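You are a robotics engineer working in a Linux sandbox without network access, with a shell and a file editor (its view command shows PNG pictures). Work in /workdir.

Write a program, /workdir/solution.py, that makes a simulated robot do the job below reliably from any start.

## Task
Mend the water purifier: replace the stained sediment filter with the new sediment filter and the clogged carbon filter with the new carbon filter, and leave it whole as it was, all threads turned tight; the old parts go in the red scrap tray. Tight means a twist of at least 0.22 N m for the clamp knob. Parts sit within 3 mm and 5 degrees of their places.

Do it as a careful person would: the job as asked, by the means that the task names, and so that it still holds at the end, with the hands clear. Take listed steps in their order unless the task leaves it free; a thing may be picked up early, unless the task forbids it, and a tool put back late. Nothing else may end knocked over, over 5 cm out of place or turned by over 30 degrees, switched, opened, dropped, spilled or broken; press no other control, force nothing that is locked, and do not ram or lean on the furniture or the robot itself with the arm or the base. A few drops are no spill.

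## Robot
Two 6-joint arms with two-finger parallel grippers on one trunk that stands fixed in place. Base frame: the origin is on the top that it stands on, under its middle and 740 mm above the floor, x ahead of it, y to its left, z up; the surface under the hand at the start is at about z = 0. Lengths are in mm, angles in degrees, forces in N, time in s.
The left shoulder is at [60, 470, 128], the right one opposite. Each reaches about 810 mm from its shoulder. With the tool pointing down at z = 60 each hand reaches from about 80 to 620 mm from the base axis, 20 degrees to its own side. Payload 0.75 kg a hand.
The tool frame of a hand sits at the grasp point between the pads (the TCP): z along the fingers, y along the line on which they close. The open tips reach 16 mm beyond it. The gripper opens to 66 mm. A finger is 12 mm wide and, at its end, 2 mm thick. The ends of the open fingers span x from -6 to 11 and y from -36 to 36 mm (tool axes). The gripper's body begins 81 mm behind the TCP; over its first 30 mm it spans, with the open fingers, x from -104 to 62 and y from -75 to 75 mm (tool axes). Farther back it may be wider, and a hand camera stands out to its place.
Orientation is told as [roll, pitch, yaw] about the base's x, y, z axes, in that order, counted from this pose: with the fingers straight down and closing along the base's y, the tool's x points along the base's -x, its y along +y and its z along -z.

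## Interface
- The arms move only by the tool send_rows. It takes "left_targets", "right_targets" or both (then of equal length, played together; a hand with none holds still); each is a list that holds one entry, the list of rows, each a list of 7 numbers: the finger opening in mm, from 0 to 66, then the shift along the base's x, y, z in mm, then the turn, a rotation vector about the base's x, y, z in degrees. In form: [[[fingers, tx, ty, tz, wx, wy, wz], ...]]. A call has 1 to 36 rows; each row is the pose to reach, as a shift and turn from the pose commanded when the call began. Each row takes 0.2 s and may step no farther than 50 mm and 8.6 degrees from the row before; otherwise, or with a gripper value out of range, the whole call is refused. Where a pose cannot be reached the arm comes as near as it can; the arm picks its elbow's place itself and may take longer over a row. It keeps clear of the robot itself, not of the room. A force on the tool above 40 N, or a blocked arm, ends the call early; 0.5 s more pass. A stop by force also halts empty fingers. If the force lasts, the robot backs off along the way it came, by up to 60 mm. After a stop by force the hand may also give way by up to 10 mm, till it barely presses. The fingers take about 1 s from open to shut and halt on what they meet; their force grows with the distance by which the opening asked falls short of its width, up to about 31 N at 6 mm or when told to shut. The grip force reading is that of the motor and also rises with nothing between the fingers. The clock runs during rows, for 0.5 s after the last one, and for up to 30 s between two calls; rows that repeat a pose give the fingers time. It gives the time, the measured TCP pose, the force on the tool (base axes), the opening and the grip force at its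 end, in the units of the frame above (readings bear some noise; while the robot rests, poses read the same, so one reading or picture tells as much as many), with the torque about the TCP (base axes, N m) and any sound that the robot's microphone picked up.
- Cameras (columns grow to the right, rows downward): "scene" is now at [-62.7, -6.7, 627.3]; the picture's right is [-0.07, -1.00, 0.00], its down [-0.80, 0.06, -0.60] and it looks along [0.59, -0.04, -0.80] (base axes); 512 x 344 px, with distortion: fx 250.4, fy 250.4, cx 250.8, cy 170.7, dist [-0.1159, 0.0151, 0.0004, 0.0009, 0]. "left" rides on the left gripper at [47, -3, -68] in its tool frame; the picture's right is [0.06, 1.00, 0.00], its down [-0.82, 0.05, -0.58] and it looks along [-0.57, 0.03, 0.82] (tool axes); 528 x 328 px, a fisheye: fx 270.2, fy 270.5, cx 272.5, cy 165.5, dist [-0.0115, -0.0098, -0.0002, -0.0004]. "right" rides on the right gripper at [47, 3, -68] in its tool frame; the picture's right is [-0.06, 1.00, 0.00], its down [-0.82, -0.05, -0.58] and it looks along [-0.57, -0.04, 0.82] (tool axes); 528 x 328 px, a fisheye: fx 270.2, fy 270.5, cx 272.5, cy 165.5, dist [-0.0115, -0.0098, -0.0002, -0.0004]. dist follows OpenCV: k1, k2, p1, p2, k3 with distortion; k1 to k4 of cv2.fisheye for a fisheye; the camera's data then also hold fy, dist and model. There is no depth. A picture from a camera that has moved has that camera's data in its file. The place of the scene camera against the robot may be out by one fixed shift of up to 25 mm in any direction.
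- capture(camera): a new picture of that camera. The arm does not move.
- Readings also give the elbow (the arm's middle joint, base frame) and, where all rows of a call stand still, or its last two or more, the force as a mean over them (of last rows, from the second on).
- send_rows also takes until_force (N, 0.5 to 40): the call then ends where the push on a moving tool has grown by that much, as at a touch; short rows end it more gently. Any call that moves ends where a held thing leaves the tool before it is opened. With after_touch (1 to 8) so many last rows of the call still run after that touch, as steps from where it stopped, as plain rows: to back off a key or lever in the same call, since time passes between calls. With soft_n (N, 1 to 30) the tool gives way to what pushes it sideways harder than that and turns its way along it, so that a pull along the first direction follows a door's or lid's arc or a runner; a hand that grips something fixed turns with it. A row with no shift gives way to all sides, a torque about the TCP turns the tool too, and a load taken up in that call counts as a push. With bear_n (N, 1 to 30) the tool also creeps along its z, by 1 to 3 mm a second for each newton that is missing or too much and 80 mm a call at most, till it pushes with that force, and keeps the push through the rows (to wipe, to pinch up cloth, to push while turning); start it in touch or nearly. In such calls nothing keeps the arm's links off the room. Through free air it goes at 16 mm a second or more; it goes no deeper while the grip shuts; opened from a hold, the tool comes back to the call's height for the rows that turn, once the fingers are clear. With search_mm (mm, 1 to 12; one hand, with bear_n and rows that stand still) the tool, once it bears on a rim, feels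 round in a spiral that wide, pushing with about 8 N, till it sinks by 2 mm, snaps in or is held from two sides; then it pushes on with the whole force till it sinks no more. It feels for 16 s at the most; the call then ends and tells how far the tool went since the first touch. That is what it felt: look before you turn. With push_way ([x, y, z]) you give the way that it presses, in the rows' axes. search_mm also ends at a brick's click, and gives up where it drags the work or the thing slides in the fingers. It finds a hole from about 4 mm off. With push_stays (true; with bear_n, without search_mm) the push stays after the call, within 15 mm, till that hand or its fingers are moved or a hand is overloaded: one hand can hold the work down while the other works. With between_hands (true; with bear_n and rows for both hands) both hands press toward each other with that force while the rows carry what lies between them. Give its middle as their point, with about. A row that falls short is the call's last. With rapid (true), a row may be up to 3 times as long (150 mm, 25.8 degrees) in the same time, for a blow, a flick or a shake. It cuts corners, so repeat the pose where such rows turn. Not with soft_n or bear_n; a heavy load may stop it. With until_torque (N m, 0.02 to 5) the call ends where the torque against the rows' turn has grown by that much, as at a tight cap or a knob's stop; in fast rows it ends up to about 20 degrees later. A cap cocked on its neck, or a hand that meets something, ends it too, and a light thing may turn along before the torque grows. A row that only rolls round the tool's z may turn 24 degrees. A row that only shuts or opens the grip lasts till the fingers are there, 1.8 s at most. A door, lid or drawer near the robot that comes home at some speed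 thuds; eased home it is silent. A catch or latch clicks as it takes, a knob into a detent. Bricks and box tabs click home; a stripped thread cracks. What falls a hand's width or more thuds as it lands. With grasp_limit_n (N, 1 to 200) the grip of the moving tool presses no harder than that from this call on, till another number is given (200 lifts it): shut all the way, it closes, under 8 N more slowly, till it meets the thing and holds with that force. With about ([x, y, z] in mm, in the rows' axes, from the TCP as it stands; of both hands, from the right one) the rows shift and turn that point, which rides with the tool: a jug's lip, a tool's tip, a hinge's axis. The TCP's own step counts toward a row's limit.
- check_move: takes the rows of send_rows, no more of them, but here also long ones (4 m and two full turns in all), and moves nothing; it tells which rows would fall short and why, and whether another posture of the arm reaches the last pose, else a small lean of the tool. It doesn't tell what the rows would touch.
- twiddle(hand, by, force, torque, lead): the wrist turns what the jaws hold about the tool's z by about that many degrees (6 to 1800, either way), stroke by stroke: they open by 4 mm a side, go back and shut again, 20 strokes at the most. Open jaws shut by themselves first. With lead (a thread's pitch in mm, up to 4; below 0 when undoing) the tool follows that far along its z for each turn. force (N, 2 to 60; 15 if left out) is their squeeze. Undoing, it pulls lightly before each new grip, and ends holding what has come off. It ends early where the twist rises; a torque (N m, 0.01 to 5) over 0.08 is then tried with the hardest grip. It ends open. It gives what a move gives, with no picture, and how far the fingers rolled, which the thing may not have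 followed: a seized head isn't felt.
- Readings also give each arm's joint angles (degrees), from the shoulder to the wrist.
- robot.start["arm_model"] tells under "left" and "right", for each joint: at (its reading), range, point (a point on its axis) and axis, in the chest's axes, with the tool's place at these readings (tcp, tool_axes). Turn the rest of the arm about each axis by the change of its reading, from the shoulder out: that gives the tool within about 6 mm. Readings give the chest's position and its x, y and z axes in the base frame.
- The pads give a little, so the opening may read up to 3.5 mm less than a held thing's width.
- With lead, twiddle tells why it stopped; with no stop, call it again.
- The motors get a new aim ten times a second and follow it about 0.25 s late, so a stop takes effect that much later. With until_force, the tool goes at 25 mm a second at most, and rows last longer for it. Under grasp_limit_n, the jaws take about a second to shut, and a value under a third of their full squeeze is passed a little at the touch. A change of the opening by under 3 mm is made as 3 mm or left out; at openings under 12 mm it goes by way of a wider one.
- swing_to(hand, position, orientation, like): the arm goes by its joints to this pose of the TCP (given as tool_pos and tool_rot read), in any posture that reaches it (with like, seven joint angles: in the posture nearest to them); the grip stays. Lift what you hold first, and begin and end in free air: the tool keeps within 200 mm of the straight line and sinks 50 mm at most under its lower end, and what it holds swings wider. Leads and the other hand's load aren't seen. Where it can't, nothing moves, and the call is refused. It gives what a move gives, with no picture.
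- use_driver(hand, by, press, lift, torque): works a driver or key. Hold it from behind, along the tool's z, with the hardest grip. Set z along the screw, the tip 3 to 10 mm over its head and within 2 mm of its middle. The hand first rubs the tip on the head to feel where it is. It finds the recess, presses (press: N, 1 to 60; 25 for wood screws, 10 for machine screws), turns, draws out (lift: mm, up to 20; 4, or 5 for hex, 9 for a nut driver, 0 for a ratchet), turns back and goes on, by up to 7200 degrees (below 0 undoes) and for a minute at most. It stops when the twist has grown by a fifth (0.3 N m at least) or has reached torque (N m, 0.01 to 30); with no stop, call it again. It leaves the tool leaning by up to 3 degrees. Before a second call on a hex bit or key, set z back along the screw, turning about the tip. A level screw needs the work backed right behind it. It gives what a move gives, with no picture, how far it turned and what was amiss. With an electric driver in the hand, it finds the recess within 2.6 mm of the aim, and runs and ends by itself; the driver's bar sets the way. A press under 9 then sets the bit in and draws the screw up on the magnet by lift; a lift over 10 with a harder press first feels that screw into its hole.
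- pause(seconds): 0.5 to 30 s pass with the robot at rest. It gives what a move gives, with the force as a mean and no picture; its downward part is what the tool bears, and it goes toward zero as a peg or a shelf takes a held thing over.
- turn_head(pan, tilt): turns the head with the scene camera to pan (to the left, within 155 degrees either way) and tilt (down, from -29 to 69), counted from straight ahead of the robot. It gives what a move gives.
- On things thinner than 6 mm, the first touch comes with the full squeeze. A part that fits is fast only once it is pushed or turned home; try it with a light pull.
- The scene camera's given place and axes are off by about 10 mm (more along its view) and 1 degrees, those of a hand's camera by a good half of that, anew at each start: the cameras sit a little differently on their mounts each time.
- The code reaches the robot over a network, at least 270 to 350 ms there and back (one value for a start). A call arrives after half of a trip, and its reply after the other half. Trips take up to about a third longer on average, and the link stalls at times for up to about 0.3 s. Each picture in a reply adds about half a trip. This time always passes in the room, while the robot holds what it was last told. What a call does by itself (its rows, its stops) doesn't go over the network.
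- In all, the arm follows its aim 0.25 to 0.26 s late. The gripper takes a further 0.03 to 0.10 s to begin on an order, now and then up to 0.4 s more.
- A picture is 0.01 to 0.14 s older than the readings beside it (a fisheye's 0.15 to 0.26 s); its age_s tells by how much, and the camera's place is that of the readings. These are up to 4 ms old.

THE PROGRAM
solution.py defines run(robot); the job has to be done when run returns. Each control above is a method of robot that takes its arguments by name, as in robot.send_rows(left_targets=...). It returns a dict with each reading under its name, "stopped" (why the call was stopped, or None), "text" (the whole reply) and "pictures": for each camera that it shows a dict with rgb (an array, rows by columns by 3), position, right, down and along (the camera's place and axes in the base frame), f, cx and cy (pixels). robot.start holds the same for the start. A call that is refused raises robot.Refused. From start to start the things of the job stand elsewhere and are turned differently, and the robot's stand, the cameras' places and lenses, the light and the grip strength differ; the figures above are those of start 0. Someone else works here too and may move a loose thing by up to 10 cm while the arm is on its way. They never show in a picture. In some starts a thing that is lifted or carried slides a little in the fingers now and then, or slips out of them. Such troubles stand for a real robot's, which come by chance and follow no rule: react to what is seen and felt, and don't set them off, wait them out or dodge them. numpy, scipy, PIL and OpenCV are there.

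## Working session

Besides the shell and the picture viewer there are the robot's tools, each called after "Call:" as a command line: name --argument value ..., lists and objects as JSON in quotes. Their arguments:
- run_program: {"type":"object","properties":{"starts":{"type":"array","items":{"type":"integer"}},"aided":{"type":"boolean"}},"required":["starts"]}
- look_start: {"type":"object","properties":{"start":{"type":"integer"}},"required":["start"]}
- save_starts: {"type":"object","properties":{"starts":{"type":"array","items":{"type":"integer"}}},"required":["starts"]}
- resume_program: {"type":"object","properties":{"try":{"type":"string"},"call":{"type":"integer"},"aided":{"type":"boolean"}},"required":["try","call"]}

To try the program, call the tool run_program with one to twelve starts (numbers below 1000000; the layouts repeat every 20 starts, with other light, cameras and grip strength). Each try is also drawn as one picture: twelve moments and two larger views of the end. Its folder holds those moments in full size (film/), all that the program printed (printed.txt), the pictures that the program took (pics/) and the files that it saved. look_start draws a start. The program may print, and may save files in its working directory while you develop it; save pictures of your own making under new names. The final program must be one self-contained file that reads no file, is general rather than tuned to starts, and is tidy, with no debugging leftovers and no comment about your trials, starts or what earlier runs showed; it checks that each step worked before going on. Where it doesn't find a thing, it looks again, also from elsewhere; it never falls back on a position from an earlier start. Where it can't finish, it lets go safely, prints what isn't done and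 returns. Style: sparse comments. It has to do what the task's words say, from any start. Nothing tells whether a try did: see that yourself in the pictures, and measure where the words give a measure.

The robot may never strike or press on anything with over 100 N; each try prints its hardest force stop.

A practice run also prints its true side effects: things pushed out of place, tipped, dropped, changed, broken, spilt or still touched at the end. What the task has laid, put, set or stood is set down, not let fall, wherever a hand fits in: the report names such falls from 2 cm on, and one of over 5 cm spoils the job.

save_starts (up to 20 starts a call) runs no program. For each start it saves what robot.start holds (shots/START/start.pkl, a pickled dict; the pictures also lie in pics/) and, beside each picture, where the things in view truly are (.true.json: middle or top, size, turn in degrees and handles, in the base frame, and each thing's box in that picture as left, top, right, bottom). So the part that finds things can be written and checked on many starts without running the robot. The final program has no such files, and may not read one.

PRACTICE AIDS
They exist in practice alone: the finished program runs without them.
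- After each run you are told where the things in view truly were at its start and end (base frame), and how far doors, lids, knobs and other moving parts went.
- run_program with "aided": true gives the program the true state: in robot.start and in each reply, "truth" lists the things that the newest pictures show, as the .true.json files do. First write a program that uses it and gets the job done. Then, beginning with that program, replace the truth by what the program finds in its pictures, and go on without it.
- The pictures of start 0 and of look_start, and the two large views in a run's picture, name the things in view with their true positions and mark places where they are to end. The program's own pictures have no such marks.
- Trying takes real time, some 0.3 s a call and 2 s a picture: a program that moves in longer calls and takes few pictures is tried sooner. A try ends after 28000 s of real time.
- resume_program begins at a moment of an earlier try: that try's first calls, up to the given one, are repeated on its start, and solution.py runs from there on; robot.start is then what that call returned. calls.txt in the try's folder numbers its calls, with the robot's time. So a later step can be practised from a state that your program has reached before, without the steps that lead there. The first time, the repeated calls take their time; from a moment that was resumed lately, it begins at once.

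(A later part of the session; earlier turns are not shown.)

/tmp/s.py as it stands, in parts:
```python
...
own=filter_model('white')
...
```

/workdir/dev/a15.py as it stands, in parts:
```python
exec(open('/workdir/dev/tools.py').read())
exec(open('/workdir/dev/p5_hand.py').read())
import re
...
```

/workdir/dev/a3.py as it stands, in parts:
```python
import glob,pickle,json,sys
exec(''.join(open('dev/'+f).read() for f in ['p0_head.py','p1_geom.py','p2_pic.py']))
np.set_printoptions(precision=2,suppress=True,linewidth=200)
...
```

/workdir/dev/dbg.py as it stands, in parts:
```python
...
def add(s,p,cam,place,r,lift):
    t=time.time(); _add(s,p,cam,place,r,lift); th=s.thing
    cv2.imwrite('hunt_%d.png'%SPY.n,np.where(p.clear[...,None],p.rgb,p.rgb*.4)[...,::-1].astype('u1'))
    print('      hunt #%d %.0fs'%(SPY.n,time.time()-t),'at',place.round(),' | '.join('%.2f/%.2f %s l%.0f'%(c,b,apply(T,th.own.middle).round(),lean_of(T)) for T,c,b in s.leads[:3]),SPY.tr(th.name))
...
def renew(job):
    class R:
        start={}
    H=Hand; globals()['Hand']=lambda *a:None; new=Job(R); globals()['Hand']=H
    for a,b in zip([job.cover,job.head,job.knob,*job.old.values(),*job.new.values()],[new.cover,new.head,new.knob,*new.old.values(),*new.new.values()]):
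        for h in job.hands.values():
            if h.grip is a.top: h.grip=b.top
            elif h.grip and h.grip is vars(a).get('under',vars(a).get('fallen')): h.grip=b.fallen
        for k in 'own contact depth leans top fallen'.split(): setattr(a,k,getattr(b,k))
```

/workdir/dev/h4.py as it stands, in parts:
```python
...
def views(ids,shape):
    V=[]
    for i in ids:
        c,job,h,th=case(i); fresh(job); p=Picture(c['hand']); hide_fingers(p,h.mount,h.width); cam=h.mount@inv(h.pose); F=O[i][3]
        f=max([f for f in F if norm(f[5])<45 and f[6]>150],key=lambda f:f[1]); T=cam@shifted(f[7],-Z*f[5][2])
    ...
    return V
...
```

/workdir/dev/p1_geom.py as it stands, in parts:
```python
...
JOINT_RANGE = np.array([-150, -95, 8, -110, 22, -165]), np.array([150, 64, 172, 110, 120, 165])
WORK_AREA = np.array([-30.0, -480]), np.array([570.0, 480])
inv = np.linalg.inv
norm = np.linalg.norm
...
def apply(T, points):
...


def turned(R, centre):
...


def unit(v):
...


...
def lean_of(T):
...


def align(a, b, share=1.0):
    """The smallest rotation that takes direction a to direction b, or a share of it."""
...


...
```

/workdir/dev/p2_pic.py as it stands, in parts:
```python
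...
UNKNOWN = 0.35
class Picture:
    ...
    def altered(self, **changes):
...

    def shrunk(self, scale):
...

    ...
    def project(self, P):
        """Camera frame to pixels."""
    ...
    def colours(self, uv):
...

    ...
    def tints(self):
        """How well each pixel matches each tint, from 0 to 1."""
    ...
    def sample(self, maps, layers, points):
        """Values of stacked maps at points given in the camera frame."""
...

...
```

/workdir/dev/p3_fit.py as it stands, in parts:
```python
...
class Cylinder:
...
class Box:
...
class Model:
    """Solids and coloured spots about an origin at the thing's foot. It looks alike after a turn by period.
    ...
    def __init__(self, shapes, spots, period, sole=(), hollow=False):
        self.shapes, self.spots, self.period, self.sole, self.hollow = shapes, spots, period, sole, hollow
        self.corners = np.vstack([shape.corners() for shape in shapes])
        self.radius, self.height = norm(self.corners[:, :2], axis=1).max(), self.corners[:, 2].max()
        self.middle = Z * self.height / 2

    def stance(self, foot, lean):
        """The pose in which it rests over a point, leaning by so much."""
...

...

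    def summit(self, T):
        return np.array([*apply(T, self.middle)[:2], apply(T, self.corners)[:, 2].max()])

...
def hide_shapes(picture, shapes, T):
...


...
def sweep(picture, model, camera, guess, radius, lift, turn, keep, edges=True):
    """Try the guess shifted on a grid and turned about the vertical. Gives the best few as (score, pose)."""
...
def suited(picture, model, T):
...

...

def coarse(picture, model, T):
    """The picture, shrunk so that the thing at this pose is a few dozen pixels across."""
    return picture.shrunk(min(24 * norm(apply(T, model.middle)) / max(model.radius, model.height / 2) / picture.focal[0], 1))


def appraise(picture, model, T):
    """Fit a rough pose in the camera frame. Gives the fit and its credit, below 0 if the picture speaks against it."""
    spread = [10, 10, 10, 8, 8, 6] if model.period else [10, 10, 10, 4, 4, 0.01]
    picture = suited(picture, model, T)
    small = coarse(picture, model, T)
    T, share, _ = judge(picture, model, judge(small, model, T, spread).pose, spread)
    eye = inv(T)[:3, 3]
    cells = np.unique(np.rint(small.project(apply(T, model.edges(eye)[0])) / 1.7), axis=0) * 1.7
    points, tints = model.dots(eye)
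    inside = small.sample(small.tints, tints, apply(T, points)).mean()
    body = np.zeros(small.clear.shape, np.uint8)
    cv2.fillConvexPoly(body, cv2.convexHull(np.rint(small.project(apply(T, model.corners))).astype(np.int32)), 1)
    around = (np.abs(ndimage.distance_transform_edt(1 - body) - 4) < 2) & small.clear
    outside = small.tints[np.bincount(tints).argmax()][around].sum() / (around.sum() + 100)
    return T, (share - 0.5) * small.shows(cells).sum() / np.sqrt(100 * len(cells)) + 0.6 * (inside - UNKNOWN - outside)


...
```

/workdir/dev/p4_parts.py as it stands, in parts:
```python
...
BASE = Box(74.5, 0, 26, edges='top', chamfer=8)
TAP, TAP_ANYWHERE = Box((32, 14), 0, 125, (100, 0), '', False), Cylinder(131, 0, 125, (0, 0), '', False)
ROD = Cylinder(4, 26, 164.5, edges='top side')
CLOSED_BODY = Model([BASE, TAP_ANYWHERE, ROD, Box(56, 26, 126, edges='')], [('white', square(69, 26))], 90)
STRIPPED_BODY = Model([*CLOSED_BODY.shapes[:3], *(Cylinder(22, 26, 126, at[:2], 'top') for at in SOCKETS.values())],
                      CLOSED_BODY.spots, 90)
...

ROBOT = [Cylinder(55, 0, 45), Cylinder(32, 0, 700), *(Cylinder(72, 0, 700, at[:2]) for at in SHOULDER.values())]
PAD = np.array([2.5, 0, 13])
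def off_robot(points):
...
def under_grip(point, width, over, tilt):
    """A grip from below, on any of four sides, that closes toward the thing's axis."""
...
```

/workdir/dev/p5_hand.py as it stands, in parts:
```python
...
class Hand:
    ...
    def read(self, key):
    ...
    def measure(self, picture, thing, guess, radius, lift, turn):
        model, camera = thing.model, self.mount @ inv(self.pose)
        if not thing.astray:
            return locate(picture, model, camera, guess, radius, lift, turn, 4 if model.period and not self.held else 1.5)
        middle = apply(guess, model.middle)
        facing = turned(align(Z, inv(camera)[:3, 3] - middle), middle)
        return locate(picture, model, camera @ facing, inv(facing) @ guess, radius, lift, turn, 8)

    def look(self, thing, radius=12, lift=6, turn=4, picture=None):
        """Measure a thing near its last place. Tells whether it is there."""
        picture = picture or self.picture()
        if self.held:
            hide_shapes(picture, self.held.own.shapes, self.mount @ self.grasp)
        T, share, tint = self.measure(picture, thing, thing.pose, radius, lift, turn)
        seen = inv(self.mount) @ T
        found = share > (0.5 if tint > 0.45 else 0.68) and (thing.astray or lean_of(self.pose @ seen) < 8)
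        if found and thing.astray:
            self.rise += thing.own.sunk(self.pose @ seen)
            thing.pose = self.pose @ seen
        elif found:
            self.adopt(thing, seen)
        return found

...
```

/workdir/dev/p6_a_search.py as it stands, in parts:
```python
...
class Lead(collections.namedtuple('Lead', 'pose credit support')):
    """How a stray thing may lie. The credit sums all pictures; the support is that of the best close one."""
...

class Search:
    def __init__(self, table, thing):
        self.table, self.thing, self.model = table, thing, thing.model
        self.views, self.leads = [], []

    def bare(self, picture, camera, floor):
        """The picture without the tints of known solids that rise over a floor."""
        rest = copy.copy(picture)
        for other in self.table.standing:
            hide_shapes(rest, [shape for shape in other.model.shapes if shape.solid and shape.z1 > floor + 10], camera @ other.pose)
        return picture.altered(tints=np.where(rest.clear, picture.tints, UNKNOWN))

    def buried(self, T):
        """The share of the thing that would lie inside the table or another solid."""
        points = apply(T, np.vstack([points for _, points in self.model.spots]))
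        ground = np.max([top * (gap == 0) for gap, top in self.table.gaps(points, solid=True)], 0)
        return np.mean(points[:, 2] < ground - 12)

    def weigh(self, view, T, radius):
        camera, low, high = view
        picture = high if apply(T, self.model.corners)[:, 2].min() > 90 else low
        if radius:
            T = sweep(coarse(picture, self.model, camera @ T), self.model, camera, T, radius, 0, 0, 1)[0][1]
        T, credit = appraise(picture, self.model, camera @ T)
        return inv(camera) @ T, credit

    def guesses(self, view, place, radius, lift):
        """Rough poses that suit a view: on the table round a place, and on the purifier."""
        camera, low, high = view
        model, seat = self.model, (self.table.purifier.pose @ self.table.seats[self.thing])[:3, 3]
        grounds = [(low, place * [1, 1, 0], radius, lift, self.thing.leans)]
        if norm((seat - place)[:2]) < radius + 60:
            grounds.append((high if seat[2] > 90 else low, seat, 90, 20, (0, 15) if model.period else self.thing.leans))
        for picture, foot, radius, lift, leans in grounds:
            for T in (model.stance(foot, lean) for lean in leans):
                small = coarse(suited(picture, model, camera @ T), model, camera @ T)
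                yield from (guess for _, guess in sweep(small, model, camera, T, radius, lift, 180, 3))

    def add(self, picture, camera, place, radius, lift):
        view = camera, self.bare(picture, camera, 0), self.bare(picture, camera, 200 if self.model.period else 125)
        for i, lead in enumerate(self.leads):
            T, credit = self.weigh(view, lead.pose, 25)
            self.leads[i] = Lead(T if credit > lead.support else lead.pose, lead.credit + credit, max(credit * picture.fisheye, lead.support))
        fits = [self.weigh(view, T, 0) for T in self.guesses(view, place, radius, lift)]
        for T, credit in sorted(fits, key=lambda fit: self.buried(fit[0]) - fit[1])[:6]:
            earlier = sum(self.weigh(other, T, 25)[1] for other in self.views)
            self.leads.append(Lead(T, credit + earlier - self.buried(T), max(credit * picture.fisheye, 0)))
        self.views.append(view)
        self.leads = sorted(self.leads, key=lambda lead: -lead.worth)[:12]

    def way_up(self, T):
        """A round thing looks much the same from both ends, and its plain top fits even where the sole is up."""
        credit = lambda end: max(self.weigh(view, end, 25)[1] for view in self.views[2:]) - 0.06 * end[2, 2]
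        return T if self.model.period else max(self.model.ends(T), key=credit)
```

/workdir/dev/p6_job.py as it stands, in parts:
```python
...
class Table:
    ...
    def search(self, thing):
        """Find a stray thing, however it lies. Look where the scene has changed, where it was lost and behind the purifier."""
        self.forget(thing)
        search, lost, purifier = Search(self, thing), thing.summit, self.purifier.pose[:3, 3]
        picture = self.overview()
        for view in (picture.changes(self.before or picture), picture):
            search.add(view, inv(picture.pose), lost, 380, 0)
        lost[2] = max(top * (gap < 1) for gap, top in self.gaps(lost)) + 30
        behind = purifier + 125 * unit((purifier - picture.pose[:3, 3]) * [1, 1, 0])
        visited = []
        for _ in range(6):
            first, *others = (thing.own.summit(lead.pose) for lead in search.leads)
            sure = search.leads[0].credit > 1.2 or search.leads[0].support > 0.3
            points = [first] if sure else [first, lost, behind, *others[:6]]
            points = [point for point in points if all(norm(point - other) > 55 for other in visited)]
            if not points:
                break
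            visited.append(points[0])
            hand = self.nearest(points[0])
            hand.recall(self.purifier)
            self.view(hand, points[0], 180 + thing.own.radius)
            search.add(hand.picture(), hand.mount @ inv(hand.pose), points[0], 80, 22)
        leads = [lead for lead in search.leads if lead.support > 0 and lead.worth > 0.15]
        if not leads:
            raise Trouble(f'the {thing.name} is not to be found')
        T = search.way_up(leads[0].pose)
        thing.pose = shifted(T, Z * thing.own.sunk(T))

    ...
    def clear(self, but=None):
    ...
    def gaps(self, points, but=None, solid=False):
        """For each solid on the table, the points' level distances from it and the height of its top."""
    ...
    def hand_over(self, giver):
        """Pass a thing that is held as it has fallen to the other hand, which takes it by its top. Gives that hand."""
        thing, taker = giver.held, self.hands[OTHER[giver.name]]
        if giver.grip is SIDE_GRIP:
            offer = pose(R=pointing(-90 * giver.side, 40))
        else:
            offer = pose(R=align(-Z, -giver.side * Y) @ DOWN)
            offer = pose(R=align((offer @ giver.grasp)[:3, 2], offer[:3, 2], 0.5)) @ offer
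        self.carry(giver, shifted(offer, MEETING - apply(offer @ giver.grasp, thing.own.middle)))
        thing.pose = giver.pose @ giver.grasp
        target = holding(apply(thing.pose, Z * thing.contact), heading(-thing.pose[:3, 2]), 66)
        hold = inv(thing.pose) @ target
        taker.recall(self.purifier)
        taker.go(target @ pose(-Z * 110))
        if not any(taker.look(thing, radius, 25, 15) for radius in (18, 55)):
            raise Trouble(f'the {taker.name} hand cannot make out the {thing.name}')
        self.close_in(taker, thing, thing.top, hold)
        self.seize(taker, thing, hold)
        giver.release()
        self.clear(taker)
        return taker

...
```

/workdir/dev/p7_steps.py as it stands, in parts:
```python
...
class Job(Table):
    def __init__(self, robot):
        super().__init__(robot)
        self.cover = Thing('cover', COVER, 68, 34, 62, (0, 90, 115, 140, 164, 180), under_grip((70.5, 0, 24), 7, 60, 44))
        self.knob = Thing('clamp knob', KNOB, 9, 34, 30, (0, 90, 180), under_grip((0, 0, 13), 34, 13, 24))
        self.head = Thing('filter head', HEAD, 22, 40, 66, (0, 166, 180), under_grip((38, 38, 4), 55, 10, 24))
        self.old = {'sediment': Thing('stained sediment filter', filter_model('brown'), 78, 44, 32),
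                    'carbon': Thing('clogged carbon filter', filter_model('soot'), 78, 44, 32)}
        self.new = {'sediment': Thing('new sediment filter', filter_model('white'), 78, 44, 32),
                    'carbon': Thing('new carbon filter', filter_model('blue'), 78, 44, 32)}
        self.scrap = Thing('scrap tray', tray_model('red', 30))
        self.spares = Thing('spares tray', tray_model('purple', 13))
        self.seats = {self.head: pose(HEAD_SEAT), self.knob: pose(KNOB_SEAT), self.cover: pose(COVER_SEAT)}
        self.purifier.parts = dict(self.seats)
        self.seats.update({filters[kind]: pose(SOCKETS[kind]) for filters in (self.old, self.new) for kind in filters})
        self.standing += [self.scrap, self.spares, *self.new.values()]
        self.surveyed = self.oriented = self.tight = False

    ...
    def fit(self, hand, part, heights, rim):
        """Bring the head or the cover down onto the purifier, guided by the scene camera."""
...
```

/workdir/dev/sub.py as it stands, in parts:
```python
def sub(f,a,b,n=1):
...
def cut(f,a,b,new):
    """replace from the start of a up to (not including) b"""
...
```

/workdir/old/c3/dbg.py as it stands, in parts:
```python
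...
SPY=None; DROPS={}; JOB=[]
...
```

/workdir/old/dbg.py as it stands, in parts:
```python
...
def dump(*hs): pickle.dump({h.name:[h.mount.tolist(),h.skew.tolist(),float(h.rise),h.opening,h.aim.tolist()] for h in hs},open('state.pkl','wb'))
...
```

```bash
cd /workdir; python3 - <<'E'
exec(open('dev/sub.py').read())
# squat things lie flat
sub('p3_fit.py',"""        self.middle = Z * self.height / 2
""","""        self.middle, self.squat = Z * self.height / 2, not period and self.height < 2 * self.radius
""")
sub('p3_fit.py',"""    def summit(self, T):""",'''    def levelled(self, T):
        """The lean of a squat thing hardly shows, so it is taken to lie flat or on its side."""
        z = T[:3, 2]
        axis = unit(z * Z if abs(z[2]) > 0.7 else z - z * Z)
        return turned(align(z, axis), apply(T, self.middle)) @ T if self.squat else T

    def summit(self, T):''')
sub('p5_hand.py',"inv(facing) @ guess, radius, lift, turn, 8)","inv(facing) @ guess, radius, lift, turn, 1.5 if model.squat else 8)")
sub('p5_hand.py',"""        found = share > (0.5 if tint > 0.45 else 0.68) and (thing.astray or lean_of(self.pose @ seen) < 8)
""","""        enough = 0.68 if tint < 0.45 else 0.38 if thing.astray and radius < 20 else 0.5
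        found = share > enough and (thing.astray or lean_of(self.pose @ seen) < 8)
""")
sub('p6_job.py',"for radius in (18, 55)):","for radius in (22, 55)):")
# surroundings count against a lead only where they look like it
cut('p3_fit.py',"    inside = small.sample(small.tints","    return T, (share - 0.5)","""    inside, tint = small.sample(small.tints, tints, apply(T, points)).mean(), np.bincount(tints).argmax()
    colour = np.median(small.colours(small.project(apply(T, points[tints == tint]))), 0)
    body = np.zeros(small.clear.shape, np.uint8)
    cv2.fillConvexPoly(body, cv2.convexHull(np.rint(small.project(apply(T, model.corners))).astype(np.int32)), 1)
    around = (np.abs(ndimage.distance_transform_edt(1 - body) - 4) < 2) & small.clear
    alike = np.exp(-(norm(np.log((small.smooth[around] + 15) / (colour + 15)), axis=-1) / 0.6) ** 2)
    outside = small.tints[tint][around] @ alike / (around.sum() + 100)
""")
# taps
sub('p4_parts.py',"TAP, TAP_ANYWHERE = Box((32, 14), 0, 125, (100, 0), '', False), Cylinder(131, 0, 125, (0, 0), '', False)",
"TAP, TAP_ON_ANY_SIDE = Box((32, 14), 0, 125, (100, 0), '', False), [Box(half, 0, 125, (0, 0), '', False) for half in ((132, 14), (14, 132))]")
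sub('p4_parts.py',"Model([BASE, TAP_ANYWHERE, ROD,","Model([BASE, *TAP_ON_ANY_SIDE, ROD,")
sub('p4_parts.py',"*CLOSED_BODY.shapes[:3]","*CLOSED_BODY.shapes[:-1]")
sub('p7_steps.py',"under_grip((0, 0, 13), 34, 13, 24)","under_grip((0, 0, 13), 34, 13, 40)")
cut('p6_a_search.py',"class Search:","    def way_up",'''class Search:
    def __init__(self, table, thing):
        self.table, self.thing, self.model, self.lost = table, thing, thing.model, thing.summit
        self.views, self.leads = [], []

    def bare(self, picture, camera, floor):
        """The picture without the tints of known solids that rise over a floor."""
        rest = copy.copy(picture)
        hide_shapes(rest, [POLE_FOOT], camera)
        for other in self.table.standing:
            hide_shapes(rest, [shape for shape in other.model.shapes if shape.solid and shape.z1 > floor + 10], camera @ other.pose)
        return picture.altered(tints=np.where(rest.clear, picture.tints, UNKNOWN))

    def doubt(self, T):
        """Grows with the share of the thing that would lie inside a solid, and with the way that it would have gone."""
        points = apply(T, np.vstack([points for _, points in self.model.spots]))
        ground = np.max([top * (gap == 0) for gap, top in self.table.gaps(points, solid=True)], 0)
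        buried = (points[:, 2] < ground - 12) | (off_robot(points[:, None]) < -12)
        return buried.mean() + max(norm((self.model.summit(T) - self.lost)[:2]) - 150, 0) / 500

    def weigh(self, view, T, radius):
        camera, low, high = view
        picture = high if apply(T, self.model.corners)[:, 2].min() > 90 else low
        if radius:
            T = sweep(coarse(picture, self.model, camera @ T), self.model, camera, T, radius, 0, 0, 1)[0][1]
        T, credit = appraise(picture, self.model, camera @ T)
        return self.model.levelled(inv(camera) @ T), credit

    def guesses(self, view, place, radius, lift):
        """Rough poses that suit a view: on the table round a place, and on the purifier."""
        camera, low, high = view
        model, seat = self.model, (self.table.purifier.pose @ self.table.seats[self.thing])[:3, 3]
        grounds = [(low, place * [1, 1, 0], radius, lift, self.thing.leans)]
        if norm((seat - place)[:2]) < radius + 60:
            grounds.append((high if seat[2] > 90 else low, seat, 90, 20, (0, 15) if model.period else self.thing.leans))
        for picture, foot, radius, lift, leans in grounds:
            for lean in leans:
                T, turn = model.stance(foot, lean), 90 if lean == 90 and not model.period else 180
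                small = coarse(suited(picture, model, camera @ T), model, camera @ T, 18 if model.squat else 24)
                yield from (guess for _, guess in sweep(small, model, camera, T, radius, lift, turn, 3))

    def add(self, picture, camera, place, radius, lift):
        view = camera, self.bare(picture, camera, 0), self.bare(picture, camera, 200 if self.model.period else 125)
        for i, lead in enumerate(self.leads):
            T, credit = self.weigh(view, lead.pose, 25)
            self.leads[i] = Lead(T if credit > lead.support else lead.pose, lead.credit + credit, max(credit * picture.fisheye, lead.support))
        fits = [self.weigh(view, T, 0) for T in self.guesses(view, place, radius, lift)]
        for T, credit in sorted(fits, key=lambda fit: self.doubt(fit[0]) - fit[1])[:6]:
            earlier = sum(self.weigh(other, T, 25)[1] for other in self.views)
            self.leads.append(Lead(T, credit + earlier - self.doubt(T), max(credit * picture.fisheye, 0)))
        self.views.append(view)
        self.leads = sorted(self.leads, key=lambda lead: -lead.worth)[:12]

''')
sub('p3_fit.py','''def coarse(picture, model, T):
    """The picture, shrunk so that the thing at this pose is a few dozen pixels across."""
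    return picture.shrunk(min(24 *''','''def coarse(picture, model, T, radius=24):
    """The picture, shrunk so that the thing at this pose has about this radius in pixels."""
    return picture.shrunk(min(radius *''')
sub('p4_parts.py',"ROBOT = [Cylinder(55, 0, 45), ","POLE_FOOT = Cylinder(55, 0, 45)\nROBOT = [POLE_FOOT, ")
sub('p6_job.py',"inv(picture.pose), lost, 380, 0)","inv(picture.pose), lost, 460, 0)")
sub('p1_geom.py',"np.array([-30.0, -480]), np.array([570.0, 480])","np.array([-30.0, -540]), np.array([570.0, 540])")
sub('dbg.py',"    cv2.imwrite('hunt_%d.png'","    pickle.dump((p.data,p.pose,np.packbits(p.clear),cam,place,r,lift,s.lost,th.name),open('hunt_%d_%d.pkl'%(SPY.n,len(s.views)),'wb'))\n    cv2.imwrite('hunt_%d.png'")
sub('dbg.py',"        for k in 'own contact depth leans top fallen'.split(): setattr(a,k,getattr(b,k))","""        for k in 'own contact depth leans top fallen'.split(): setattr(a,k,getattr(b,k))
    for th in (job.purifier,job.scrap,job.spares): th.own.squat=False""")
E
grep -n "def off_robot" -A2 dev/p4_parts.py; ./mk.sh g2 061_start66 trouble; ls runs/061_start66/ck_*
```

```text
59:def off_robot(points):
60-    return np.min([np.maximum(shape.gap(points), points[..., 2] - shape.z1).min(-1) for shape in ROBOT], 0)
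61-
resume runs/061_start66 call 91
runs/061_start66/ck_s0_13.pkl
runs/061_start66/ck_s1_34.pkl
runs/061_start66/ck_trouble_117.pkl
runs/061_start66/ck_trouble_144.pkl
runs/061_start66/ck_trouble_169.pkl
runs/061_start66/ck_trouble_199.pkl
runs/061_start66/ck_trouble_91.pkl
```

```bash
cd /workdir && ls && ls runs | tail -20 && wc -l dev/p*.py && cat mk.sh dev/final.sh dev/g2.py
```

```text
__pycache__
dev
kin.py
mk.sh
mont.py
old
pics
runs
shots
solution.py
start0
v
053_start54
054_start54
055_start55
056_start58
056_start59
056_start60
056_start61
057_start59
058_start59
059_start62
059_start63
059_start64
059_start65
060_start100
060_start102
060_start65
061_start66
061_start67
061_start68
061_start69
   17 dev/p0_head.py
  117 dev/p1_geom.py
  141 dev/p2_pic.py
  356 dev/p3_fit.py
  116 dev/p4_parts.py
  247 dev/p5_hand.py
   68 dev/p6_a_search.py
  394 dev/p6_job.py
  376 dev/p7_steps.py
 1832 total
#!/bin/bash
# mk.sh script [run checkpoint-name]
cd /workdir; cat dev/p[0-9]_*.py dev/dbg.py > solution.py
if [ -n "$2" ]; then f=$(ls runs/$2/ck_$3_*.pkl | tail -1); n=${f##*_}; n=${n%.pkl}; echo "CALL0=$n" >> solution.py; echo "STATE='$(base64 -w0 $f)'" >> solution.py; echo "resume runs/$2 call $n"; fi
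cat dev/$1.py >> solution.py; python3 -m py_compile solution.py
#!/bin/bash
cd /workdir; cat dev/p[0-9]_*.py > solution.py; python3 -m py_compile solution.py; wc -l solution.py; python3 -m pyflakes solution.py 2>/dev/null
def run(robot):
    job=begin(robot); renew(job)
    try:
        try: job.recover()
        except Trouble as e: print('TROUBLE',e); checkpoint(job,'again')
        job.clear(); job.scene(); print(SPY.tr(''))
    finally: finish(); print('.'*2500)
```

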